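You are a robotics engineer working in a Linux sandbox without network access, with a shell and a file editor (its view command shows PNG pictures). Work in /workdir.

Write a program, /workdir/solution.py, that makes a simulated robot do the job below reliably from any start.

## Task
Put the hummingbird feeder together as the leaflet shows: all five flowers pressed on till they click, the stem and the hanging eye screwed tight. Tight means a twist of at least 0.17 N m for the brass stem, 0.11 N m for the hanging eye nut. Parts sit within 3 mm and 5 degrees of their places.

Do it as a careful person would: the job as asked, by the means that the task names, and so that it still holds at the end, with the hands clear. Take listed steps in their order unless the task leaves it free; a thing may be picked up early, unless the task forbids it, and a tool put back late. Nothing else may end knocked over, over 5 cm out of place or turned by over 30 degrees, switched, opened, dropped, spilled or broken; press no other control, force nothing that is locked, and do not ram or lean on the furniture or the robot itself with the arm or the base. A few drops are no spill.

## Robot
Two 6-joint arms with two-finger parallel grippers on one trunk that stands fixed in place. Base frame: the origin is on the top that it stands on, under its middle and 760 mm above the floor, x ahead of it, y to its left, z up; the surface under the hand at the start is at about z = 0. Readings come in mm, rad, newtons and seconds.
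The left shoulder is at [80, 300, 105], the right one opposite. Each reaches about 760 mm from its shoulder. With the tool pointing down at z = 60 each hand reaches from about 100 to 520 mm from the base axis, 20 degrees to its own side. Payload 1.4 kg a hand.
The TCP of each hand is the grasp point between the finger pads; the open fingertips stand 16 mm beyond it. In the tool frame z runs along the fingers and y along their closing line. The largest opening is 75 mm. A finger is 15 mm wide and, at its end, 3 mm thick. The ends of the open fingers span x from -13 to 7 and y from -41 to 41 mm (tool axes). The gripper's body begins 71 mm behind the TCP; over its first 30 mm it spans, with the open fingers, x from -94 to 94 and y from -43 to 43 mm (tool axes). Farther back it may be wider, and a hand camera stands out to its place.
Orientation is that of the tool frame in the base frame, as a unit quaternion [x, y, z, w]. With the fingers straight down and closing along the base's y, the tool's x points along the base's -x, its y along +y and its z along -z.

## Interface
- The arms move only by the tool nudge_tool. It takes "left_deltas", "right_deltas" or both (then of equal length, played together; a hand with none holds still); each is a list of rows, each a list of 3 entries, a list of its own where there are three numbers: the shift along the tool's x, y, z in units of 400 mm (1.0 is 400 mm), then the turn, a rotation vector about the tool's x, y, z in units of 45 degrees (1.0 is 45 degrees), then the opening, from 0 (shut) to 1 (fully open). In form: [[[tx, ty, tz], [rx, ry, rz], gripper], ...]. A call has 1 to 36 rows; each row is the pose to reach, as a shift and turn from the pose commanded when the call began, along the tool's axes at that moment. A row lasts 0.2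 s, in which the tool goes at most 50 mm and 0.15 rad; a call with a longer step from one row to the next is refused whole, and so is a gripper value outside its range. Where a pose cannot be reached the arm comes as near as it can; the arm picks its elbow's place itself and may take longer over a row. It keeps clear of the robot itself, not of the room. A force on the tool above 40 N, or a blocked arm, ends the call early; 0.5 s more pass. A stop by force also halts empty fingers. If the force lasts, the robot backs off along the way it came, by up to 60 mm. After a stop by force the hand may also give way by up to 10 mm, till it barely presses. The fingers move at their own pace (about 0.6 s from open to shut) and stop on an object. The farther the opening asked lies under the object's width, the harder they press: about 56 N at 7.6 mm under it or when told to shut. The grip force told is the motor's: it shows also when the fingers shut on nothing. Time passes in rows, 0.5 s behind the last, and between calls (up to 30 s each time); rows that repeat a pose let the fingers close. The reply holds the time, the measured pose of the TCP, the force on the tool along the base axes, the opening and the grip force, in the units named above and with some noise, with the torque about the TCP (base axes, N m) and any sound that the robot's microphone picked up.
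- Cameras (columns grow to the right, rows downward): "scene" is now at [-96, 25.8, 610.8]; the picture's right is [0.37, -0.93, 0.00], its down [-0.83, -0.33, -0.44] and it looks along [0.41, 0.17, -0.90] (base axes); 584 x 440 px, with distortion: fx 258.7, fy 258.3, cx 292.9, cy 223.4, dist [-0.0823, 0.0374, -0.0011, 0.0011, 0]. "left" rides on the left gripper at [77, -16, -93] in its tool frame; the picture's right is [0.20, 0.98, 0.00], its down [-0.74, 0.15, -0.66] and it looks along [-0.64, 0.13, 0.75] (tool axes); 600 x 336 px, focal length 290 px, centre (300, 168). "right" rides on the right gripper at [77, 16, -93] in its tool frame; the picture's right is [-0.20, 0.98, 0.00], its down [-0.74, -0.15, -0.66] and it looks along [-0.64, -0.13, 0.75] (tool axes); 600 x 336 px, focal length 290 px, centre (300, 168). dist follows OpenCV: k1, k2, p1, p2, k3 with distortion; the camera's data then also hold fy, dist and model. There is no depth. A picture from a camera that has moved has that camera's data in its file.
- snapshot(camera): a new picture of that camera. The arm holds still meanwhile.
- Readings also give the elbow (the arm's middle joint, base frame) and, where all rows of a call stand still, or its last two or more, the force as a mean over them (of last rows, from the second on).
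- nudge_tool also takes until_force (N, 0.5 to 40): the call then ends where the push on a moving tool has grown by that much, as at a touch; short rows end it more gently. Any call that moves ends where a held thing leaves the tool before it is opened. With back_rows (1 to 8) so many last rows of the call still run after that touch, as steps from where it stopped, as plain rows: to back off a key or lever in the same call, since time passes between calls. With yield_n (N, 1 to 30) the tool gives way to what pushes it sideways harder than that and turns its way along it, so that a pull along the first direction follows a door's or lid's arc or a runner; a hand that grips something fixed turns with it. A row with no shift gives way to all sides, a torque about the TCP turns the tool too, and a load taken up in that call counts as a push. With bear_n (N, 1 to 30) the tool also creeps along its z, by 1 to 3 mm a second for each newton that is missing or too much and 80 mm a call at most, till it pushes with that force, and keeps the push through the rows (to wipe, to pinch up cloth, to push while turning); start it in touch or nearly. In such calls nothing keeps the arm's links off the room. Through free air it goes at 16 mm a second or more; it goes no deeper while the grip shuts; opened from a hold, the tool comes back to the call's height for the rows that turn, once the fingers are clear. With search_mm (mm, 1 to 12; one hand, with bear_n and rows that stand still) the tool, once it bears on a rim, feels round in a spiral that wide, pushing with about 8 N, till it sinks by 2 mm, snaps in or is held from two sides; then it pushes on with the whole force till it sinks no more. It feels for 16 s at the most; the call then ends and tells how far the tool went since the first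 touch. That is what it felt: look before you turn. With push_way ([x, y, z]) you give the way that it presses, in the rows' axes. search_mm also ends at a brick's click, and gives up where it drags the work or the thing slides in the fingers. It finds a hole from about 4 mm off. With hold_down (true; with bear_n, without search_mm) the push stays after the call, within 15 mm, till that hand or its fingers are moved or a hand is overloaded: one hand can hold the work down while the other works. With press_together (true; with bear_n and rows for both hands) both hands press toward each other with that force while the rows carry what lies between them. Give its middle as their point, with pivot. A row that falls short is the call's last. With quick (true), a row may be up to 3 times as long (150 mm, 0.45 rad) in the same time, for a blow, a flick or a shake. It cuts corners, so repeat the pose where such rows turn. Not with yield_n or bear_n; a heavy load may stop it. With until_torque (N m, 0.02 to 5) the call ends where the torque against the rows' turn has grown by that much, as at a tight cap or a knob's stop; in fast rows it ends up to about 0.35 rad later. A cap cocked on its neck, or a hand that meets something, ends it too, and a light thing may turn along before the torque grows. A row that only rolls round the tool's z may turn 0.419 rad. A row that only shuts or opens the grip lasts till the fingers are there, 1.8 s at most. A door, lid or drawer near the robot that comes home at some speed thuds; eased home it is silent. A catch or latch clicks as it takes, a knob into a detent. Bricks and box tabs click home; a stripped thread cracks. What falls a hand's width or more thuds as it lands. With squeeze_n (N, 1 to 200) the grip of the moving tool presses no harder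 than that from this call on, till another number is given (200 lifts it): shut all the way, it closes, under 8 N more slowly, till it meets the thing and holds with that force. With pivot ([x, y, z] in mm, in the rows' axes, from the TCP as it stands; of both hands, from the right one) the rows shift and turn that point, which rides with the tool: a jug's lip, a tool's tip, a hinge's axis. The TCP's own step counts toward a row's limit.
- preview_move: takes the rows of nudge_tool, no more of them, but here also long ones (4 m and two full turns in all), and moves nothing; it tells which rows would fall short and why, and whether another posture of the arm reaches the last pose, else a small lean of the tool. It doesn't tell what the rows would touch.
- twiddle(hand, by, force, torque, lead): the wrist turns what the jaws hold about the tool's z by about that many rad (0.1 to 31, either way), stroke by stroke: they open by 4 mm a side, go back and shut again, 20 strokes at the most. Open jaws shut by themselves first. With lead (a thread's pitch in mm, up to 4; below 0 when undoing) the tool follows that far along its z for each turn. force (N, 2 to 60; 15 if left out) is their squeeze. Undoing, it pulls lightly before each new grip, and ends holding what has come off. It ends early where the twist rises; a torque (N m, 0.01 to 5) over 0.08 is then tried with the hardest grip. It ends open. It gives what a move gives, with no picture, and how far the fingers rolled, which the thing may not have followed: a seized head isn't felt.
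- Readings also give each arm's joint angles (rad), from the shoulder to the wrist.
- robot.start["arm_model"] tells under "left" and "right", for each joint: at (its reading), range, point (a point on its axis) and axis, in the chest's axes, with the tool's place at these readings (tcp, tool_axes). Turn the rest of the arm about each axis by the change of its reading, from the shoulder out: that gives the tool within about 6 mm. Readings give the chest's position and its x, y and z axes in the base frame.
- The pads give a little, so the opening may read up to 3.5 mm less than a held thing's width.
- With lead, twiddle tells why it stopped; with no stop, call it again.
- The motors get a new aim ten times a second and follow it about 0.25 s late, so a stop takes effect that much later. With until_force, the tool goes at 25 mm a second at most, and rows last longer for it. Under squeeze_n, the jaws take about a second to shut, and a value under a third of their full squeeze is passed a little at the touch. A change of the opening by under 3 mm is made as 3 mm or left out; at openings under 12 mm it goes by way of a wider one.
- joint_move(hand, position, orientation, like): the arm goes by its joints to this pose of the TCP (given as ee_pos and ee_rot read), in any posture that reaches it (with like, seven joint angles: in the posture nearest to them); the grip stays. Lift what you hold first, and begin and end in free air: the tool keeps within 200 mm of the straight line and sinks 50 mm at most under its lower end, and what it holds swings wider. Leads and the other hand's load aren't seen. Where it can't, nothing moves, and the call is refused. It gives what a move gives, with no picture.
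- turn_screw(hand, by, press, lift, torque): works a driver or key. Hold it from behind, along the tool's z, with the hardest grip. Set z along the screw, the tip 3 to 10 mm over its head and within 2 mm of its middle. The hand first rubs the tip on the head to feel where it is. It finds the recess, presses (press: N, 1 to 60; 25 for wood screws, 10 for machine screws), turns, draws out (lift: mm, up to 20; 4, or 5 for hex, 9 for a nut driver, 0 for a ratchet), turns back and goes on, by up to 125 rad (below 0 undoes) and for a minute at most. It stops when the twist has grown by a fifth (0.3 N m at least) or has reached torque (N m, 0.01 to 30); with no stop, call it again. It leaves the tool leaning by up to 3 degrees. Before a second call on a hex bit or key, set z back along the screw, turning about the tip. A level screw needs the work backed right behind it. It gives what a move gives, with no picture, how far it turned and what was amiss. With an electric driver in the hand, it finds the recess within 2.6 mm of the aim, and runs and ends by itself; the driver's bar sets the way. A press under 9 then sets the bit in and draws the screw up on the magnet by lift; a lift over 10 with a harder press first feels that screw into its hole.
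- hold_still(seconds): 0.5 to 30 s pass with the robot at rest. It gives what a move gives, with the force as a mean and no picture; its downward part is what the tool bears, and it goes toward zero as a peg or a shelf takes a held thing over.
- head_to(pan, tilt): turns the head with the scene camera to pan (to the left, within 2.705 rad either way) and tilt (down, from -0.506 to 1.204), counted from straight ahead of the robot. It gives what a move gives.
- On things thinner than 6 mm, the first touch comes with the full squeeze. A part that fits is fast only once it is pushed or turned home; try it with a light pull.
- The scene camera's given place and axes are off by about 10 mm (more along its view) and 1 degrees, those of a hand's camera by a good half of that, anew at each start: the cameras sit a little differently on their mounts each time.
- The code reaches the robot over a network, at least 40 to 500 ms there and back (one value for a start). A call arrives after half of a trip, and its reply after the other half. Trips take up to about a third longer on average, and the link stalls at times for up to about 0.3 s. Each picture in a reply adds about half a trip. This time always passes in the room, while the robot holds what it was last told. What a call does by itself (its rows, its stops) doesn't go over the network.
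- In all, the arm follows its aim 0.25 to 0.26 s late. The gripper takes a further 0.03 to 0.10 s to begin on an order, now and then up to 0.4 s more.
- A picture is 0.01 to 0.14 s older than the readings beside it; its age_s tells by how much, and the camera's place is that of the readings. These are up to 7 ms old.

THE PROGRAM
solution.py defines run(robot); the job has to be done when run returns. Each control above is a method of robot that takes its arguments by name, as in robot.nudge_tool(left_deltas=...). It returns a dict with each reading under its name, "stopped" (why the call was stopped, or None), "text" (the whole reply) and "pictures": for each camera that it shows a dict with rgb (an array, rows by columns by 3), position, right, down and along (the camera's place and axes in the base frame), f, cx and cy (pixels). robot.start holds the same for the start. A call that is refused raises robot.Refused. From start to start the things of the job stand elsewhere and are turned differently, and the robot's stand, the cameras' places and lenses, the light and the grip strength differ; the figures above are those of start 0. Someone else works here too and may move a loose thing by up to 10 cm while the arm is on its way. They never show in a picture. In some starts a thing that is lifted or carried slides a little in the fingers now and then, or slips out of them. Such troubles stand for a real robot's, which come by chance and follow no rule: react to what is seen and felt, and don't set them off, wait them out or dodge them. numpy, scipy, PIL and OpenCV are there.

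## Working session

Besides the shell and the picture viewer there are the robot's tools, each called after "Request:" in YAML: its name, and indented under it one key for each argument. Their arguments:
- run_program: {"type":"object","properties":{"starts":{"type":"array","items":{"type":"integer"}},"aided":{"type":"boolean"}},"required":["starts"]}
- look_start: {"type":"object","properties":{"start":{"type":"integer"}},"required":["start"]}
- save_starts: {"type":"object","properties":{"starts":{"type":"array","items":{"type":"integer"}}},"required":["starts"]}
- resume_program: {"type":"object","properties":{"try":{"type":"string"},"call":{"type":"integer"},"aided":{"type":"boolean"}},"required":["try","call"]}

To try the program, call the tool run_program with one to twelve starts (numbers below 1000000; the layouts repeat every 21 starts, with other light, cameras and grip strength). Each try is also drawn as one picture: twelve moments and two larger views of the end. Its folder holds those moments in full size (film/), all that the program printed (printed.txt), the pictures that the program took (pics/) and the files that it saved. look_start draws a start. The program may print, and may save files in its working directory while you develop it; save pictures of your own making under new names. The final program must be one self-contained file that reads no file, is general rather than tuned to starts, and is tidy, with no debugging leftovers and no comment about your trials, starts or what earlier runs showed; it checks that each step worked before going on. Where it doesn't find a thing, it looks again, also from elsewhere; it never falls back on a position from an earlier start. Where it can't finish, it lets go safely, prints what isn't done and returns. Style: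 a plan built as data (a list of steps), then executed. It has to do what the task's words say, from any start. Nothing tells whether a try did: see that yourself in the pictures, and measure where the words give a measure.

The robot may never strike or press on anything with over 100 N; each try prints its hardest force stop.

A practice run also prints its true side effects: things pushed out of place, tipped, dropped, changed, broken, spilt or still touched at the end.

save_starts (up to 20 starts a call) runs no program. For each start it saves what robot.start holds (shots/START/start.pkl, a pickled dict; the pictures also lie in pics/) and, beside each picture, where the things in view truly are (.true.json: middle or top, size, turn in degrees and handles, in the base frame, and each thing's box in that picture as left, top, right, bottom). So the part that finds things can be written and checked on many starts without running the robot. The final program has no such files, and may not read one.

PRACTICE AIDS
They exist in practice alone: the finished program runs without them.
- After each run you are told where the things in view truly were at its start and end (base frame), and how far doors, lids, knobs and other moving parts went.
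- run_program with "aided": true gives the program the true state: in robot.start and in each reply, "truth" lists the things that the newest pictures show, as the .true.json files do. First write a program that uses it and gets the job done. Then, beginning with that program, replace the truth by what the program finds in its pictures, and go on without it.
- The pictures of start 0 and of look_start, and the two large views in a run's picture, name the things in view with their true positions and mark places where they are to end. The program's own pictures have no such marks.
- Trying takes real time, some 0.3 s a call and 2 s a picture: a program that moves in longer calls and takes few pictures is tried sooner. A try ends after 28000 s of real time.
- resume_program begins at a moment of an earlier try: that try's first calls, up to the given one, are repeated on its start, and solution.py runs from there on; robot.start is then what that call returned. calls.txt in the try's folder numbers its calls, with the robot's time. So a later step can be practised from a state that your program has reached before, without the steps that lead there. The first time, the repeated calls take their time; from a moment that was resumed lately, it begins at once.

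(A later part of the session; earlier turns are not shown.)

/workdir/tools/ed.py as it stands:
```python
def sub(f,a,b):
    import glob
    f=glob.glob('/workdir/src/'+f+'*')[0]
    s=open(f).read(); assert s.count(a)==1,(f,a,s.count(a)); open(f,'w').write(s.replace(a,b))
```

```bash
cd /workdir && cat src/f_find* ; cat /tmp/ob.py; cat tools/mock.py; cat /tmp/stub.py; cat tools/make.py; cat tools/devrun.py
```

```text
# ---------------------------------------------------------------- finding the parts

@dataclass
class Kind:
    """A part: the colour, height and radius of its bulk, the leans it can rest at, and how it is held.

    A hold is a height on the part and its width there; a second one is for the part upside down.
    The sway is how many degrees of tilt in the fingers its outline can be trusted to show.
    """
    count: int
    colour: str
    core: float
    radius: float
    leans: tuple
    holds: tuple
    squeeze: float
    sway: float = 1.5


KINDS = {
    "basin": Kind(1, "red", core=14, radius=11.5, leans=(0,), holds=((27, 23.4),), squeeze=30),
    "cover": Kind(1, "red", core=8, radius=79, leans=(0,), holds=((22, 28.6),), squeeze=30),
    "flower": Kind(5, "yellow", core=10, radius=13, leans=(0, 66, 180), holds=((15.3, 31), (3, 20.5)), squeeze=30),
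    "stem": Kind(1, "yellow", core=8, radius=11, leans=(0, 92), holds=((57.5, 21),), squeeze=200),
    "cup": Kind(1, "red", core=14, radius=20, leans=(0, 90, 180), holds=((19, 44.8), (12, 44.8)), squeeze=15),
    "nut": Kind(1, "yellow", core=7, radius=11, leans=(0, 90, 109), holds=((9, 22.8),), squeeze=30, sway=0),
}
ZONE = np.stack(np.meshgrid(np.arange(20, 500, 2.0), np.arange(-260, 560, 2.0), [0.0], indexing="ij"), -1)[:, :, 0]
PLAIN = 0.5


@dataclass(eq=False)
class Thing:
    """A part at a pose. Its work counts the presses or degrees that went into making it fast."""
    kind: str
    pose: np.ndarray
    upturned: bool = False
    fast: bool = False
    work: float = 0.0

    def points(self):
        return carry(self.pose, cloud(self.kind))

    def pieces(self, frame=np.eye(4)):
        return SHAPES[self.kind].pieces(frame @ self.pose)

    def top(self):
        return self.points()[:, 2].max()

    def core(self):
        return carry(self.pose, KINDS[self.kind].core * UP)

    def grip(self):
        return carry(self.pose, KINDS[self.kind].holds[self.upturned][0] * UP)

    def width(self):
        return KINDS[self.kind].holds[self.upturned][1]


def lying(t):
    return 20 < lean_of(t) < 160


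def faces(piece):
    return np.unique(ConvexHull(piece).equations.round(4), axis=0)


def outside(planes, points):
    """How far points lie outside a convex piece, at least."""
    return (points @ planes[:, :3].T + planes[:, 3]).max(-1)


@lru_cache
def cloud(kind):
    """Points that fill a part."""
    points = [circle(74, 96) + 28 * UP, np.zeros((1, 3))] if kind == "basin" else []
    for piece in SHAPES[kind].pieces():
        steps = [np.linspace(a, b, int((b - a) / 5) + 3) for a, b in zip(piece.min(0), piece.max(0))]
        grid = np.stack(np.meshgrid(*steps), -1).reshape(-1, 3)
        points += [piece, grid[outside(faces(piece), grid) < 0.01]]
    return np.concatenate(points)


def foot(kind, t):
    """The height of a part's lowest point."""
    return carry(t, cloud(kind))[:, 2].min()


def come_to_rest(kind, t):
    """A part as it ends up when it is let go at a pose."""
    lean = min(KINDS[kind].leans, key=lambda a: abs(a - lean_of(t)))
    resting = righted(t, lean) @ t
    return Thing(kind, shifted(resting, (foot(kind, t) - foot(kind, resting)) * UP), upturned=lean == 180)


@lru_cache
def rests(kind, lean):
    """The poses in which a part rests on the table with this lean, its core over the origin."""
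    period, poses = SHAPES[kind].period, []
    for roll in np.arange(4) * period / 4 if period else [0]:
        t = pose(spin([0, 1, 0], lean) @ spin(UP, roll))
        t = shifted(t, -Thing(kind, t).core() * [1, 1, 0] - foot(kind, t) * UP)
        poses += [pose(spin(UP, turn)) @ t for turn in (range(0, 360, 5) if 0 < lean < 180 else [0])]
    return np.array(poses)


def lumps(views, colours, z):
    """Middles and radii of the places at height z that have one of the colours from wherever they are seen."""
    cells, hits, misses = ZONE + z * UP, 0, 0
    for view in views:
        camera = view.camera()
        pixels = camera.project(cells)
        seen = view.sees(pixels) & (np.linalg.norm(cells - camera.position, axis=-1) < 480)
        hits = hits + (seen & covered(sum(view.solid[colour] for colour in colours), pixels))
        misses = misses + (seen & ~covered(view.solid["red"] | view.solid["yellow"], pixels))
    depth = blur(2 * ndi.distance_transform_edt(ndi.binary_fill_holes((hits >= 2) & (hits > 1.4 * misses))), 0.8)
    peaks = (depth == ndi.maximum_filter(depth, 13)) & (depth > 3)
    return list(zip(cells[peaks], depth[peaks]))


def facing(views, point, count=4):
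    """The nearest views that show a point."""
    showing = [v for v in views if v.sees(v.camera().project(point + circle(12, 6))).all()]
    return sorted(showing, key=lambda v: np.linalg.norm(v.camera().position - point))[:count]


def guesses(views, kind, place):
    """For each way to rest, the pose near a place that best matches the views, with its score."""
    points = cloud(kind)[np.random.default_rng(0).permutation(len(cloud(kind)))[:100]]
    offsets = np.r_[np.zeros((1, 3)), circle(2.5, 6), circle(5, 12)]
    images = [(np.minimum(view.tint[KINDS[kind].colour], 0.55), view.camera()) for view in views]
    for lean in KINDS[kind].leans:
        poses = pose(position=place) @ rests(kind, lean)
        spots = points @ poses[:, :3, :3].transpose(0, 2, 1) + poses[:, None, :3, 3]
        tint = np.array([sum(nearest(image, camera.project(spots + offset)) for image, camera in images)
                         for offset in offsets]).sum(2)
        likely, axis = [], 2 if 0 < lean < 180 else 0
        for t in poses[np.argsort(-tint.max(0))]:
            if len(likely) < 6 and all(t[:3, axis] @ other[:3, axis] < 0.975 for other in likely):
                likely.append(t)
        t, score = max((slide(views, SHAPES[kind], t, 8 + KINDS[kind].radius / 6) for t in likely), key=lambda s: s[1])
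        yield score, kind, t


def refine(view, kind, t, reach):
    """Fits a part that rests at a known height, within a reach of where it is thought to be."""
    shape = SHAPES[kind]
    t, _ = slide([view], shape, t, reach)
    rolls, turns = lying(t) and bool(shape.period), lying(t) or bool(shape.period)
    return fit(view, shape, t, [5, 5, 0, 20 * rolls, 0, 20 * turns], KINDS[kind].core * UP, spin(UP, bearing(t[:3, 2])))


def locate(views, kind, t):
    """Fits a part in each view and takes its place from where the lines of sight meet."""
    fits = sorted(((refine(view, kind, t, 4), view) for view in views), key=lambda pair: -pair[0].support)
    best, matrix, vector = fits[0][0], np.zeros((3, 3)), np.zeros(3)
    for found, view in fits:
        core = Thing(kind, found.pose).core()
        sight = core - view.camera().position
        weight = found.support ** 4 / (sight @ sight) * (1.001 * np.eye(3) - np.outer(unit(sight), unit(sight)))
        matrix, vector = matrix + weight, vector + weight @ core
    if not fits[1][0].support:
        return Fit(t)
    t = shifted(best.pose, np.linalg.solve(matrix, vector) - Thing(kind, best.pose).core())
    return Fit(t, (best.support + fits[1][0].support) / 2)


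def hollow(views, cup):
    """Whether a cup shows its dark inside between its middle and its rim. Its outline hardly tells which side is up."""
    top, shades = cup.core() * [1, 1, 0] + (cup.top() - 2) * UP, []
    for view in views:
        red, camera = view.channels[0] - view.channels[1], view.camera()
        ring, rest = (sample(red, camera.project([top + circle(radius, 24) for radius in radii]))
                      for radii in ((12, 14, 16), (5, 19, 21, 23)))
        shades.append(np.median(ring) / max(np.percentile(rest, 85), 1))
    return np.median(shades) < 0.8


def find(views, wanted, known=(), floors=(3,)):
    """Parts that rest at about one of the floors' heights, at most as many of each kind as wanted."""
    fits = []
    for colour, floor in product(("red", "yellow"), floors):
        for middle, radius in lumps(views, [colour], floor + 11):
            near = facing(views, middle)
            kinds = [k for k in +wanted if KINDS[k].colour == colour and 0.3 < radius / KINDS[k].radius < 2]
            likely = [g for k in kinds if len(near) > 1 for g in guesses(near, k, middle - 11 * UP) if g[0] > 0]
            for _, kind, t in sorted(likely, key=lambda g: -g[0])[:3]:
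                found = locate(near, kind, t)
                if kind != "cup" or lying(t) or hollow(near, Thing(kind, found.pose)) == (lean_of(t) < 90):
                    fits.append((kind, found, floor))
    things = []
    for kind, found, floor in sorted(fits, key=lambda f: 0.1 * (lean_of(f[1].pose) > 160) - f[1].support):
        thing = Thing(kind, found.pose, upturned=bool(lean_of(found.pose) > 160))
        apart = all(np.linalg.norm(t.points() - thing.core(), axis=1).min() > 7 for t in [*known, *things])
        level = -12 < foot(kind, found.pose) - floor < 12
        if found.support > PLAIN and apart and level and census(things)[kind] < wanted[kind]:
            things.append(thing)
    return things


def census(things):
    return Counter(thing.kind for thing in things)


def presence(view, thing, others):
    """Whether a part's colour fills its place; None if too much of that place is hidden."""
    colour, camera = KINDS[thing.kind].colour, view.camera()
    screens = [piece for other in others if KINDS[other.kind].colour == colour or other.top() > thing.top() + 5
               for piece in other.pieces()]
    own = paint(thing.pieces(), camera) > 0
    free = own & (paint(screens, camera) == 0) & ~view.hidden
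    pixels = camera.project(thing.points())
    if free.sum() * (np.abs(pixels - CENTRE) < CENTRE).all(1).mean() <= 0.3 * own.sum():
        return None
    return bool(view.solid[colour][free].mean() > 0.5)
import sys; sys.path.insert(0,'/workdir/tools')
from mock import *
def chain(a,q):
    t=np.eye(4); P=[]
    for p,ax,an in zip(a.points,a.axes,np.degrees(q-a.rest)):
        P.append(carry(t,p)); r=spin(ax,an); t=t@pose(r,p-r@p)
    return np.array(P)
def clutter(a,q,tx):
    """clearances: bottle, vase, leaflet, press; the calibrated frame lies about 13 mm behind the true one"""
    t=a.pose_at(q); C=chain(a,q)
    P=np.r_[carry(t,np.r_[BODY[::2],WRIST,[[77,-16,-93],[0,0,15]]]),C[3:5]]; R=np.r_[np.zeros(len(P)-2),40,40]
    b=np.maximum(np.linalg.norm(P[:,:2]-[tx+45,615],axis=1)-43,P[:,2]-305)-R
    v=np.linalg.norm(P-[tx+215,575,122],axis=1)-123-R
    l=np.maximum.reduce([-(P-[tx+243,202,133])@FENCES[0][0]-45,P[:,2]-270,np.abs(P[:,1]-210)-200])-R
    p=np.maximum.reduce([tx+115-P[:,0],np.abs(P[:,1]+120)-75,P[:,2]-222])-R
    return np.array([b.min(),v.min(),l.min(),p.min()])
if __name__=='__main__':
    j=layout(240); a=j.arm
    for p,*an in SURVEY:
        t=pose(hand_rotation(*an),p); q=a.joints_for(t); W=carry(t,np.r_[BODY,WRIST])
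        print(p,'diag %.0f'%((W-[235,191,0])@heading(50)).max(),clutter(a,q,240).round())
    import json,glob
    for f in glob.glob('shots/11/**/*scene.true.json',recursive=True):
        J=json.load(open(f)); J=J if isinstance(J,list) else J['things']
        for t in J:
            if any(k in t['name'] for k in('leaflet','press','rice','tray','jug')): print({k:v for k,v in t.items() if k in('name','centre','size','yaw','tilt')})
"""kinematic dry run: no pictures, perfect arm"""
import sys; sys.path.insert(0,'/workdir/tools')
from harness import *
F=build(); globals().update({k:v for k,v in F.__dict__.items() if not k.startswith('__')})
class Rb:
    class Refused(Exception): pass
    start=pickle.load(open('/workdir/shots/7/start.pkl','rb'))
class M: path=[]; rows=0; calls=0; width=75; job=None; ext=[]
def play(s,postures,**o):
    q=s.aim; M.rows+=len(postures); M.calls+=1
    g=M.job.gauge()
    for p in postures:
        assert s.leeway(p)>-0.02,('limit',p)
        c=carry(s.pose_at(p),g.corners); c=c[c[:,2]<130]
        if len(c): M.ext.append(np.r_[c.min(0),c.max(0)])
    s.reply=dict(s.reply); a=np.array(s.reply['left_joint angles']); a[JOINTS]=q; s.reply['left_joint angles']=a; s.reply['left_ee_pos']=s.forward(q)[:3,3]
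    return False
Arm.play=play; Arm.allows=lambda s,p:True
def grip(s,o,**k):
    s.opening=min(o,75); s.reply=dict(s.reply); s.reply['left_opening']=s.opening; M.calls+=1; return s.opening
Arm.grip=grip
def close_on(s,t): s.arm.grip(t.width()); s.arm.opening=0
Bench.close_on=close_on
class V:
    def __init__(s,a): s.t=a.where(); s.e=a.error; s.hidden=paint(hand_pieces(a.width()),Camera(np.eye(4),a.error))>0
    def tool(s): return s.t
    def camera(s): return Camera(s.t,s.e)
    solid={'red':np.ones(SIZE,bool),'yellow':np.ones(SIZE,bool)}
def look(a):
    a.reply=dict(a.reply); a.reply['left_opening']=a.opening or a.width(); M.calls+=1; return V(a)
Arm.look=look
F.refine=lambda v,k,t,r: Fit(t,1)
Bench.sight_held=lambda s,v:None
Watch.sight_feeder=lambda s,v,p:True
Watch.at_its_height=lambda s,v,t:True
Job.astray=lambda s,st:s.arm.move(shifted(s.arm.where(),5*UP)) or False
_p=F.presence
F.presence=lambda v,t,o: None if _p(v,t,o) is None else t in M.job.feeder
def mk(kind,x,y,z=4,lean=0,yaw=0):
    t=pose(spin(UP,yaw)@spin([0,1,0],lean)); th=Thing(kind,t,upturned=lean==180); th.pose=shifted(t,np.array([x,y,0])-th.core()*[1,1,0]+(z-foot(kind,t))*UP); return th
def layout(tx=340,stem=(0,0),nut=(0,0)):
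    j=Job(Rb); M.job=j; j.arm.reply=dict(j.arm.reply); j.calibrated=True
    j.loose=[mk('basin',tx-10,-110,0),mk('cover',tx-25,430,0),mk('cup',tx+60,240),mk('stem',tx+60,142 if not stem[0] else 142,4,*stem),mk('nut',tx-10,140,4,*nut)]+[mk('flower',tx+x,y) for x,y in((-72,262),(-12,262),(-72,201),(-12,201),(-70,139))]
    j.ground(); j.free_hand(); j.in_doubt=False; return j
def fake_screw(j,th,st):
    tilt=180-lean_of(j.arm.where()); a=[j.farthest_turn(th.grip()+3*UP,tilt,s)-j.arm.outward(th.grip()) for s in(1,-1)]
    print('   sweep',np.round(a),'tilt %.0f'%tilt,end=' '); ax=th.grip(); o=j.arm.outward(ax)
    j.arm.move(*arc(j.arm.pose_at(j.arm.aim),o+a[1],ax),push=10); j.regrip(th,holding(ax,o+a[0],tilt))
for s in PLAN:
    if s.turns: s.finish=fake_screw
    if s.kind=='flower': s.finish=Job.rest
if __name__=='__main__':
    for tx,move in eval(sys.argv[1]):
        j=layout(tx); print('==',tx,move); M.ext=[]
        while j.steps_left():
            st=j.steps_left()[0]; M.rows=M.calls=0; t0=time.time()
            try:
                j.do(st)
                if st.kind=='cover' and move: j.shift_feeder(pose(position=(*move,0)))
                if st.kind in('cover','stem','cup','nut'):
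                    j.in_doubt=True; F.lumps=lambda *a:[]; j.find_feeder(); j.inspect(); j.tour(); j.in_doubt=False
            except Trouble as e: print('TROUBLE',st.text,e); print([f.name for f in traceback.extract_tb(e.__traceback__)]); break
            if st.kind!='flower': print(st.kind,'rows',M.rows,'calls',M.calls,'cpu %.1f'%(time.time()-t0))
        j.withdraw(); E=np.array(M.ext); print('extent',E[:,:3].min(0),E[:,3:].max(0))
import sys; sys.path.insert(0,'/workdir/tools')
from devrun import run
import sys,re,ast; sys.path.insert(0,'/workdir/tools')
from harness import source
s=source(); open('/workdir/solution.py','w').write(s); t=ast.parse(s)
for i,l in enumerate(s.split('\n'),1):
    if len(l)>120: print('long',i,len(l),l.strip()[:90])
names=set()
for n in ast.walk(t):
    if isinstance(n,(ast.FunctionDef,ast.ClassDef)): names.add(n.name)
    if isinstance(n,ast.Name) and isinstance(n.ctx,ast.Store): names.add(n.id)
    if isinstance(n,ast.alias): names.add(n.asname or n.name)
    if isinstance(n,ast.arg): names.add(n.arg)
    if isinstance(n,ast.Attribute) and isinstance(n.ctx,ast.Store): names.add(n.attr)
print('unused',[n for n in names if len(re.findall(r'\b'+n+r'\b',s))<2], len(s.split('\n')),'lines')
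"""runs the sources with logging; solution.py in development only imports this"""
import sys; sys.path.insert(0,'/workdir/tools')
from harness import *
F=build(); globals().update({k:v for k,v in F.__dict__.items() if not k.startswith('__')})
class D: views=[]; R=None; job=None; t0=0; stack=[]; out=None; stop=None
class Enough(Exception): pass
def log(*a):
    print(f'[{D.R.n}]',*a,file=D.out,flush=True)
def tr(v,*names):
    return ' '.join(f"{t['name'].split()[-1]}{[int(a) for a in t['centre']]}t{t['tilt']}y{t['yaw']:.0f}" for n in names for t in (getattr(v,'truth',None) or []) if t['name'].endswith('port' if n=='flower' else n))
def wrapm(cls,name,after=None,before=None):
    f=getattr(cls,name)
    def g(self,*a,**k):
        D.stack.append(name); pre=before(self,*a,**k) if before else None
        try: r=f(self,*a,**k)
        except (Trouble,D.R.Refused) as e:
            if not getattr(e,'seen',0): e.seen=1; log('TROUBLE',e,'in','>'.join(D.stack),'|',extra(D.R.last)); print(D.R.n,'>'.join(D.stack))
            raise
        finally: D.stack.pop()
        if after: after(self,r,pre,*a,**k)
        return r
    setattr(cls,name,g)
    for s in PLAN:
        if s.finish is f: s.finish=g
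        if s.bring is f: s.bring=g
    return g
HEAVY=('ratio','tint','channels','mask','solid','hidden')
def lazy(v,k):
    if k not in HEAVY: raise AttributeError(k)
    v.develop(); return v.__dict__[k]
View.__getattr__=lazy
def onlook(arm,v,pre):
    v.truth=D.R.last.get('truth'); v.n=D.R.n; v.tag='>'.join(D.stack); v.fits=[]; v.error=arm.error.copy(); D.views.append(v)
    for old in D.views[:-3] if 'survey' not in D.stack else D.views[:-34]:
        for k in HEAVY: old.__dict__.pop(k,None)
wrapm(Arm,'look',onlook)
_fit=F.fit
def fit2(view,shape,t,*a,**k):
    r=_fit(view,shape,t,*a,**k)
    if 'survey' not in D.stack or 'sight_feeder' in D.stack:
        name=next((n for n,s in SHAPES.items() if s is shape),'feeder')
        view.fits.append(dict(name=name,shape=shape if name=='feeder' else None,t=t,a=a,k=k,pose=r.pose,support=r.support,why=D.stack[-1]))
        if D.stack[-1]!='at_its_height' or r.support>0.4:
            log('  fit',D.stack[-1],name,'s%.2f'%r.support,r.pose[:3,3].round(1),'lean %.1f yaw %.0f'%(lean_of(r.pose),bearing(r.pose[:3,0])),'marks',''.join(s[0]+str(i) for s,i in r.marks),'|',tr(view,'basin' if name=='feeder' else name) if name!='flower' else '')
    return r
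F.fit=fit2
_pres=F.presence
def pres(view,thing,others):
    r=_pres(view,thing,others); D.pres.append(thing.kind[0]+{None:'?',True:'+',False:'-'}[r]); return r
F.presence=pres; D.pres=[]
_cal=F.calibrate
def cal(arm,views):
    r=_cal(arm,views); log('calibrated',r,arm.error); return r
F.calibrate=cal
def onsend(arm,r,pre,rows,**k):
    e=extra(arm.reply)
    if e and ('heard' in e.lower() or 'sound' in e.lower() or arm.reply['stopped']): log('   text',e[:200])
wrapm(Arm,'send',onsend)
wrapm(Arm,'allows',lambda a,r,p,P:log('allows',r,'min leeway %.2f'%min(a.leeway(q) for q in P),len(P)))
wrapm(Arm,'release',lambda a,r,p,o:log('  released push %.0f dz %.1f'%(p[0],a.where()[2,3]-p[1]),a.reply['left_ft_force']),lambda a,o:(a.push,a.where()[2,3]))
def onhome(arm,r,pre,goal): log('  home miss',(arm.where()-goal)[:3,3],'bias',(r-goal)[:2,3],'calls',D.R.n-pre)
wrapm(Arm,'home_in',onhome,lambda s,g:D.R.n)
def things(j): return '; '.join(f'{t.kind}{t.pose[:3,3].round().astype(int).tolist()}l{lean_of(t.pose):.0f}' for t in j.loose)
wrapm(Job,'survey',lambda j,r,p,k:log('survey',things(j),'real %.0f'%(time.time()-D.t0)))
def onpick(j,r,p,thing,tool): log('picked',thing.kind,'az %.0f'%wrap(azimuth_of(tool)-j.arm.outward(tool[:3,3])),'tilt %.0f'%(180-lean_of(tool)),'w',j.arm.width(),'grip',j.held.grip().round(1))
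wrapm(Job,'pick',onpick)
wrapm(Job,'sight_held',lambda j,r,p,v:log('  held grip',j.held.grip().round(1),'axis',j.held.pose[:3,2].round(3)))
def onlower(j,r,p,step,az,off):
    log('lower',step.kind,'ON' if r else 'MISS','from rest',spin(UP,-az)@j.offset_from(step,step.rest),'dither',(spin(UP,-az)@off)[:2],'F',j.arm.reply['left_ft_force'])
wrapm(Job,'lower')
wrapm(Job,'astray',lambda j,r,p,step:log('seated',step.kind,'ASTRAY'*bool(r),'from rest',j.offset_from(step,step.rest),'F',j.arm.reply['left_ft_force']))
wrapm(Job,'regrip',lambda j,r,p,th,tool:log('  regrip w',j.arm.width(),'miss',(j.arm.where()-tool)[:3,3].round(1),'before: twist %.2f az %.0f work %.0f'%p),lambda j,th,tool:(j.arm.twist(),wrap(azimuth_of(j.arm.where())-j.arm.outward(th.grip())),th.work))
_tw=Arm.twist
def tw(arm):
    r=_tw(arm)
    if D.stack and D.stack[-1]=='tighten': log('  twist %.2f'%r,'M',arm.reply['left_moment'][2],'az %.1f'%azimuth_of(arm.where()))
    return r
Arm.twist=tw
wrapm(Job,'tighten',lambda j,r,p,*a:log('tighten',r))
for n in ('travel','look_at','stand_up','fetch','align','align_cover','set_on','stand_basin','take_hold','sight_feeder','free_hand','let_go','close_on','at_its_height','look_at_feeder','take_stock','withdraw','tour'): wrapm(Job,n)
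wrapm(Job,'find_feeder',lambda j,r,p:log('find_feeder',len(r),j.feeder[0].pose[:3,3]))
wrapm(Job,'put_down',lambda j,r,p,*a:log('put_down',r.kind,r.pose[:3,3],'lean %.0f'%lean_of(r.pose),'tilt %.0f'%(180-lean_of(j.arm.where()))))
wrapm(Job,'inspect',lambda j,r,p:log('inspect',''.join(D.pres),'views',len(D.views)-p),lambda j:D.pres.clear() or len(D.views))
wrapm(Job,'upending',lambda j,r,p,t:log('upending',None if r is None else (r[1],r[0][:3,2])))
for n in ('clip','screw'): wrapm(Job,n,lambda j,r,p,th,st:log('fast',th.kind,'push',j.arm.push,'F',j.arm.reply['left_ft_force']))
def ondo(j,r,p,step):
    log('DONE',step.text,'t',j.arm.reply['time'],'real %.0f'%(time.time()-D.t0),tr(D.views[-1],step.kind,'basin'))
    n=len(PLAN)-len(j.steps_left()); dump(f'job{n}.ck',(j,D.R.n))
    if D.stop and n>=D.stop: raise Enough
wrapm(Job,'do',ondo)
def save_all():
    for v in D.views:
        for k in ('ratio','tint','channels','mask','solid','hidden'): v.__dict__.pop(k,None)
    dump('views.pkl',D.views); dump('log.pkl',D.R.log)
def run(robot,resume=None,patience=4,stop=None):
    D.R=Logged(robot); D.t0=time.time(); D.out=open('dev.txt','w'); F.PATIENCE=patience; D.stop=stop
    try:
        if resume is None: F.run(D.R)
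        else:
            job,D.R.n=get(resume[0],f'job{resume[2]}.ck',resume[1]); job.arm.robot=D.R
            execute(job); job.withdraw(); print('left',[s.text for s in job.steps_left()])
    except Enough: pass
    finally: save_all(); import resource; print('real %.0f s cpu %.0f rss %d MB'%(time.time()-D.t0,time.process_time(),resource.getrusage(0).ru_maxrss/1024))
```

```bash
cd /workdir && cat > /tmp/e1.py <<'EOF'
import sys; sys.path.insert(0,'/workdir/tools')
from ed import sub
sub('i_job','''UPRIGHT_ENOUGH = {"stem": (0, 7), "nut": (0, 12, 20, 28, 34, 39), "flower": (0, 10, 18), "cup": (0, 15, 25, 32)}
''','''UPRIGHT_ENOUGH = {"basin": (0,), "cover": (0,), "flower": (0, 10, 18), "stem": (0, 7), "cup": (0, 15, 25, 32),
                  "nut": (0, 12, 20, 28, 34, 39)}
''')
EOF
python3 /tmp/e1.py
cat > solution.py <<'EOF'
import numpy as np
from scipy.spatial.transform import Rotation
def run(robot):
    s = robot.start
    print(s["text"])
    R = Rotation.from_quat(s["left_ee_rot"]).as_matrix()
    print(R.round(2))
    def rows(way, ds, g):
        return [[(R.T @ np.array(way) * d / 400).tolist(), [0, 0, 0], g] for d in ds]
    for way in ([0, 0, -1], [0, 0, 1], [1, 0, 0], [-1, 0, 0], [0, 1, 0], [0, -1, 0]):
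        print(way, robot.preview_move(left_deltas=rows(way, range(0, 41, 4), 0))["text"][:700])
    print(robot.nudge_tool(left_deltas=rows([0, 0, -1], range(0, 13, 2), 0))["text"])
EOF
grep -rn "tray" runs/056_start79/printed.txt | head; cat tools/harness.py | head -60
```

```text
"""dev harness: logging robot + loader of the concatenated sources"""
import sys,glob,pickle,types,time,traceback,numpy as np
np.set_printoptions(suppress=True,linewidth=200,precision=2)
def source(upto='z'):
    return '\n\n\n'.join(open(f).read().strip() for f in sorted(glob.glob('/workdir/src/[a-z]_*.py')) if f.split('/')[-1][0]<=upto)+'\n'
def build():
    m=types.ModuleType('feeder'); sys.modules['feeder']=m
    for f in sorted(glob.glob('/workdir/src/[a-z]_*.py')): exec(compile(open(f).read(),f,'exec'),m.__dict__)
    return m
KEYS=('time:','left_','right_','chest','head pan','left joints allow','right joints allow','truth')
def extra(r): return ' | '.join(l for l in r['text'].split('\n') if l.strip() and not l.startswith(KEYS))[:500]
class Logged:
    def __init__(s,robot): s._r=robot; s.start=robot.start; s.Refused=robot.Refused; s.log=[]; s.n=0; s.last=robot.start
    def __getstate__(s): return {'n':s.n}
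    def __getattr__(s,name):
        if name.startswith('_'): raise AttributeError(name)
        def call(**kw):
            s.n+=1
            r=getattr(s._r,name)(**kw); s.last=r
            s.log.append(dict(n=s.n,name=name,kw=kw,r={k:v for k,v in r.items() if k!='pictures'})); return r
        return call
def dump(name,obj): pickle.dump(obj,open(name,'wb'))
def get(run,name,start='*'): return pickle.load(open(glob.glob(f'/workdir/runs/{run:03d}_start{start}/{name}')[0],'rb'))
```

Request:
resume_program:
  try: "056_start137"
  call: 266

```text
start 137: the program ran to its end; ended at 693 s after 7 calls; force stops 0; side effects: hf stem is still touched; picture: runs/057_start137/film.png
truly, at the start (base frame, mm): feeder basin middle [185.0, -134.0, 35.0], turned 66.0 degrees; feeder cover middle [218.0, 435.0, 15.0], turned -94.0 degrees; ant moat cup middle [300.0, 237.0, 18.0], turned -90.0 degrees; yellow flower port middle [168.0, 262.0, 13.0], turned 0.0 degrees; yellow flower port middle [168.0, 201.0, 13.0], turned 0.0 degrees; yellow flower port middle [167.0, 112.0, 13.0], turned -65.0 degrees; yellow flower port middle [220.0, 269.0, 13.0], turned 57.0 degrees; yellow flower port middle [228.0, 201.0, 13.0], turned 0.0 degrees; brass stem middle [294.0, 163.0, 15.0], turned 64.0 degrees; hanging eye nut middle [230.0, 140.0, 24.0], turned 0.0 degrees; hummingbird feeder leaflet middle [512.0, 219.0, 133.0], turned -90.0 degrees; cream jug middle [400.0, -420.0, 73.0], turned -160.0 degrees; cup of rice middle [240.0, -330.0, 26.0], turned 0.0 degrees; tray of feeder parts middle [240.0, 202.0, 8.0], turned -90.0 degrees; juice glass middle [492.0, -120.0, 54.0], turned -90.0 degrees; citrus press middle [493.0, -120.0, 111.0], turned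 -90.0 degrees
truly, at the end (base frame, mm): feeder basin middle [196.0, -40.0, 35.0], turned 67.0 degrees; feeder cover middle [197.0, -40.0, 43.0], turned 129.0 degrees; yellow flower port middle [210.0, 9.0, 49.0], turned -89.0 degrees; yellow flower port middle [248.0, -38.0, 49.0], turned -62.0 degrees; yellow flower port middle [157.0, -73.0, 49.0], turned 45.0 degrees; yellow flower port middle [215.0, -88.0, 49.0], turned -8.0 degrees; tray of feeder parts middle [241.0, 202.0, 8.0], turned -90.0 degrees; hummingbird feeder leaflet middle [512.0, 219.0, 133.0], turned -90.0 degrees; juice glass middle [492.0, -120.0, 54.0], turned -90.0 degrees; glass water bottle middle [285.0, 615.0, 153.0], turned 20.0 degrees
truly, parts that move: wire bail turns from 0 (shut) to 115 (open) degrees: 0 at the start, 0 to 0 on the way, 0 at the end; citrus press lever turns from -6 (shut) to 100 (open) degrees: 100 at the start, 100 to 100 on the way, 100 at the end
right_ee_rot: [0.005, 0.716, 0.001, 0.698]
right_ft_force: [0.6, 1.0, 0.2]
right_moment: [0.01, -0.02, 0.04]
right_opening: 75.0
right_grip_force: 0.1
right_joint angles: [0.024, -0.483, 0.0, 1.035, 1.044, 1.599, 0.009]
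right_elbow: [-43.0, -301.9, 339.0]
left joints allow a turn about the tool's z of: [0.0, -1.92]
chest position: [-0.2, 0.0, 105.1]
chest axes: [[1.0, 0.0, 0.0], [0.0, 1.0, 0.0], [0.0, 0.0, 1.0]]
head pan, tilt: [0.367, 1.087]
[[ 0.34  0.73  0.59]
 [ 0.44 -0.68  0.59]
 [ 0.83  0.06 -0.55]]
[0, 0, -1] left hand would fall short: row 2, 3, 4, 5, 6, 7, 8, 9, 10, 11 (row 2: the arm would meet the robot's body; short by 3.0 mm and 0.0 rad; no clear posture reaches the last pose from here; it does with the tool turned by [0.087, 0.105, 0.227] rad about the base axes)
[0, 0, 1] left hand would fall short: row 9, 10, 11 (row 9: joint 4 at its end (1 is at the shoulder); short by 3.0 mm and 0.0 rad; no clear posture reaches the last pose from here; it does with the tool turned by [-0.192, 0.052, -0.175] rad about the base axes)
[1, 0, 0] every row is in reach
[-1, 0, 0] left hand would fall short: row 3, 4, 5, 6, 7, 8, 9, 10, 11 (row 3: the arm would meet the robot's body; short by 7.0 mm and 0.0 rad; no clear posture reaches the last pose from here; it does with the tool turned by [-0.384, 0.105, -0.332] rad about the base axes)
[0, 1, 0] every row is in reach
[0, -1, 0] left hand would fall short: row 3, 4, 5, 6, 7, 8, 9, 10, 11 (row 3: the arm would meet the robot's body; short by 3.0 mm and 0.0 rad; another posture of the arm reaches the last pose)
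time: 693.2
left_ee_pos: [176.5, 178.2, 79.7]
left_ee_rot: [0.802, 0.364, 0.443, -0.167]
left_ft_force: [0.7, 0.1, 0.3]
left_moment: [0.06, 0.03, 0.03]
left_opening: 20.5
left_grip_force: 53.4
left_joint angles: [1.555, 0.332, 0.0, 2.213, 1.41, 2.21, -0.45]
left_elbow: [61.9, 193.8, 354.9]
left hand out of reach, approached as far as the arm can: row 3 (row 3: the arm would meet the robot's body; short by 4.0 mm and 0.0 rad)
right_ee_pos: [274.2, -299.2, 528.9]
right_ee_rot: [0.005, 0.716, 0.001, 0.698]
right_ft_force: [-0.6, 0.4, 0.3]
right_moment: [-0.04, -0.02, 0.0]
right_opening: 75.0
right_grip_force: 0.0
right_joint angles: [0.024, -0.483, 0.0, 1.035, 1.044, 1.599, 0.009]
right_elbow: [-43.0, -301.9, 339.0]
left joints allow a turn about the tool's z of: [0.0, -1.92]
chest position: [-0.2, 0.0, 105.1]
chest axes: [[1.0, 0.0, 0.0], [0.0, 1.0, 0.0], [0.0, 0.0, 1.0]]
head pan, tilt: [0.367, 1.087]
```

```bash
cd /workdir && python3 tools/make.py && cat runs/057_start137/printed.txt | head -14 && grep -n "UPRIGHT_ENOUGH" src/*
```

```text
unused ['run'] 1880 lines
time: 689.5
left_ee_pos: [176.5, 178.2, 80.4]
left_ee_rot: [0.802, 0.365, 0.443, -0.167]
left_ft_force: [0.2, -1.2, 0.4]
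left_moment: [0.07, 0.06, 0.04]
left_opening: 20.5
left_grip_force: 54.0
left_joint angles: [1.555, 0.328, 0.0, 2.213, 1.412, 2.21, -0.45]
left_elbow: [62.0, 195.0, 354.9]
left hand out of reach, approached as far as the arm can: row 2 (row 2: the arm would meet the robot's body; short by 5.0 mm and 0.0 rad)
right_ee_pos: [274.2, -299.2, 528.9]
right_ee_rot: [0.005, 0.716, 0.001, 0.698]
right_ft_force: [0.6, 1.0, 0.2]
right_moment: [0.01, -0.02, 0.04]
src/i_job.py:7:UPRIGHT_ENOUGH = {"basin": (0,), "cover": (0,), "flower": (0, 10, 18), "stem": (0, 7), "cup": (0, 15, 25, 32),
src/i_job.py:57:        for lean, tool in product(ON_ITS_SIDE if thing.upturned else UPRIGHT_ENOUGH[thing.kind], grasps):
```

```bash
cd /workdir && ls old && echo "--- programs of the last calls (lines, checksum, imports a helper file?, tries, crashes)" && for n in 044 045 046 047 048 049 050 051 052 053 054 055 056 057; do f=$(ls runs/${n}_*/solution.py 2>/dev/null | head -1); [ -n "$f" ] && echo "$n $(wc -l < $f) $(md5sum < $f | cut -c1-8) helper=$(grep -c 'sys.path' $f) tries=$(ls -d runs/${n}_* | wc -l) crashes=$(grep -l Traceback runs/${n}_*/printed.txt | wc -l)"; done; for n in 047 056; do echo "=== $n"; for d in runs/${n}_*; do echo "$(basename $d): $(grep -v '^ ' $d/printed.txt | cut -c1-150 | uniq -c | tr -s ' ' | tr '\n' ';')"; done; done
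```

```text
solution_047.py
solution_056.py
src_0812
src_v1
--- programs of the last calls (lines, checksum, imports a helper file?, tries, crashes)
044 3 0ac280c5 helper=1 tries=3 crashes=0
045 2 ad0b9546 helper=1 tries=6 crashes=0
046 2 ad0b9546 helper=1 tries=10 crashes=0
047 1833 9a925829 helper=0 tries=10 crashes=0
048 14 54f72b4d helper=1 tries=1 crashes=0
049 8 63d0c98d helper=1 tries=1 crashes=0
050 16 6991aaac helper=1 tries=1 crashes=1
051 8 4ba6df09 helper=1 tries=1 crashes=0
052 12 f97bdaa2 helper=1 tries=1 crashes=0
053 5 4de66ddc helper=1 tries=1 crashes=0
054 2 ad0b9546 helper=1 tries=10 crashes=0
055 16 b6d5ef44 helper=1 tries=1 crashes=0
056 1878 0e0acc6b helper=0 tries=12 crashes=1
057 12 03d8d515 helper=0 tries=1 crashes=0
=== 047
047_start42:  1 The feeder is put together.;
047_start43:  1 Trouble: stopped in row 5 (left hand): the held thing left the tool; the commanded pose is now the measured one; 1 The feeder is put together.;
047_start48:  1 Trouble: stopped in row 7 (left hand): the force on the tool passed its limit at 40 N (the readings are from after the stop); the commanded pose is no; 1 Trouble: the flower is not where it was; 1 The feeder is put together.;
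047_start51:  1 The feeder is put together.;
047_start52:  1 The feeder is put together.;
047_start55:  1 The feeder is put together.;
047_start57:  1 The feeder is put together.;
047_start58:  1 The feeder is put together.;
047_start65:  1 The feeder is put together.;
047_start74:  2 Trouble: the arm fell short; 7 Trouble: there is no place to put the stem; 1 Trouble while withdrawing the hand: there is no place to put the stem; 1 Not done: screw the brass stem tight; slide the ant moat cup onto the stem; screw the hanging eye tight;
=== 056
056_start105:  1 The feeder is put together.;
056_start107:  1 Trouble: the fingers did not get the flower; 1 The feeder is put together.;
056_start124:  1 Trouble: the basin is not where it was; 1 The feeder is put together.;
056_start137:  4 Trouble: the arm fell short; 1 The feeder is put together.;
056_start48:  1 The feeder is put together.;
056_start50:  1 Trouble: the nut is not where it was; 1 The feeder is put together.;
056_start66:  1 The feeder is put together.;
056_start76:  1 The feeder is put together.;
056_start79:  1 Trouble: the cover is not where it was; 1 Traceback (most recent call last):; 1 KeyError: 'cover';
056_start89:  1 Trouble: the cover is not where it was; 1 The feeder is put together.;
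056_start93:  1 Trouble: the basin is not where it was; 1 The feeder is put together.;
056_start95:  1 Trouble: stopped in row 6 (left hand): the held thing left the tool; the commanded pose is now the measured one; 1 The feeder is put together.;
```

```bash
cd /workdir && cp solution.py old/solution_untested.py && cp runs/047_start42/solution.py solution.py && md5sum solution.py old/solution_047.py && echo "--- first run on each of 047's starts" && for s in 42 43 48 51 52 55 57 58 65 74; do ls -d runs/*_start$s | head -1; done | tr '\n' ' '; echo; grep -n "UPRIGHT_ENOUGH\|FENCES" solution.py; grep -n -A9 "def withdraw" solution.py
```

```text
9a925829274d13e83f6258ba1bdf74ce  solution.py
9a925829274d13e83f6258ba1bdf74ce  old/solution_047.py
--- first run on each of 047's starts
runs/047_start42 runs/047_start43 runs/047_start48 runs/047_start51 runs/047_start52 runs/047_start55 runs/047_start57 runs/047_start58 runs/047_start65 runs/047_start74 
1445:UPRIGHT_ENOUGH = {"stem": (0, 7), "nut": (0, 12, 20, 28, 34, 39), "flower": (0, 10, 18), "cup": (0, 15, 25, 32)}
1489:        for lean, tool in product(ON_ITS_SIDE if thing.upturned else UPRIGHT_ENOUGH[thing.kind], grasps):
1756:    def withdraw(self):
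1757-        """Leaves the hand open, high above the table and away from the feeder."""
1758-        try:
1759-            self.free_hand()
1760-            self.travel(pose(hand_rotation(0, 20), [280, 300, 190]))
1761-        except (Trouble, self.arm.robot.Refused) as trouble:
1762-            print(f"Trouble while withdrawing the hand: {trouble}")
1763-        self.arm.grip(FULL_OPENING)
1764-
1765-
```

View /workdir/runs/047_start74/film.png

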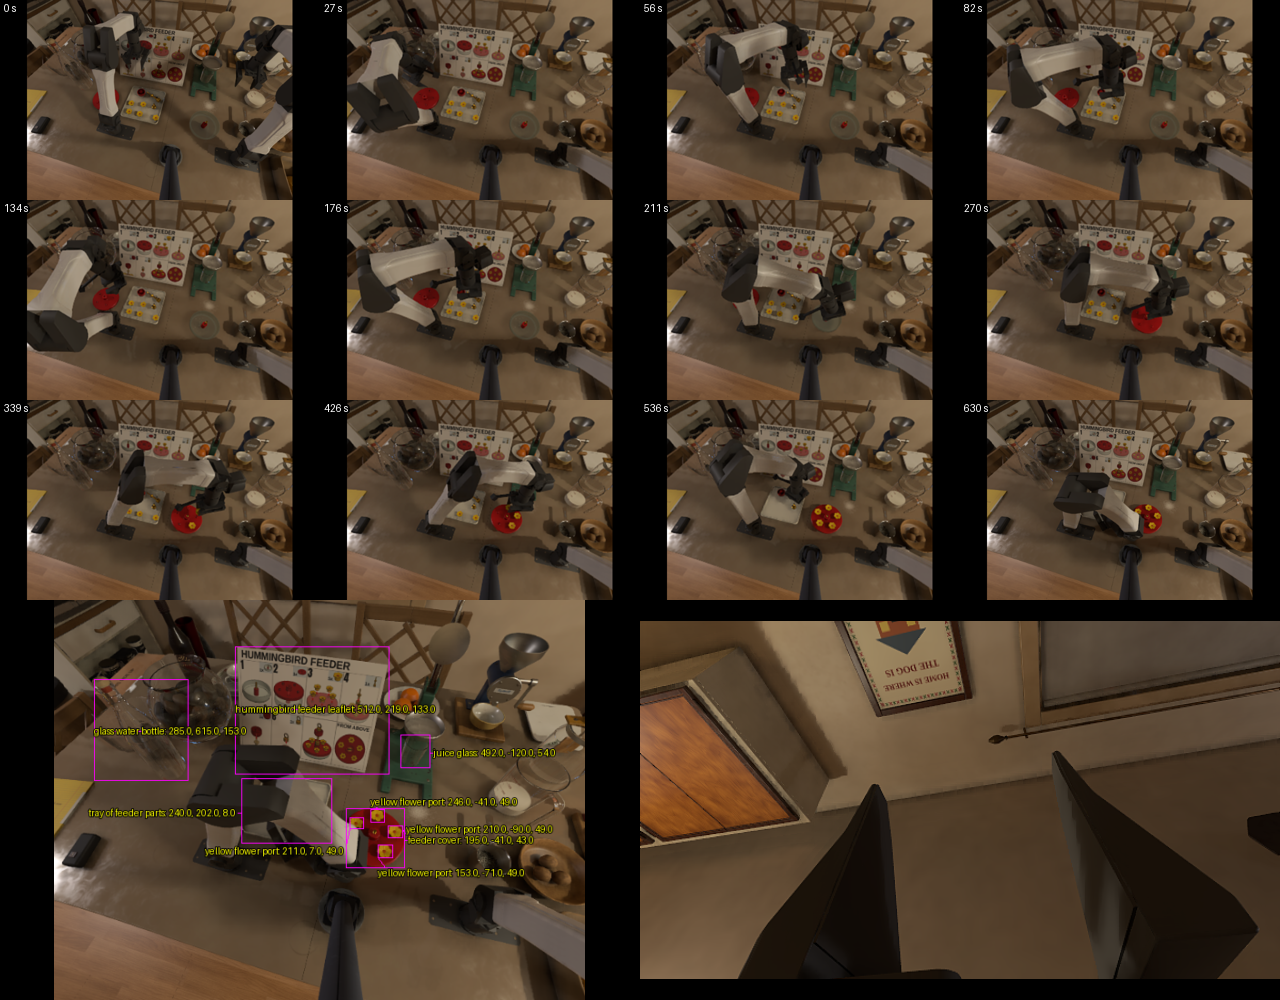

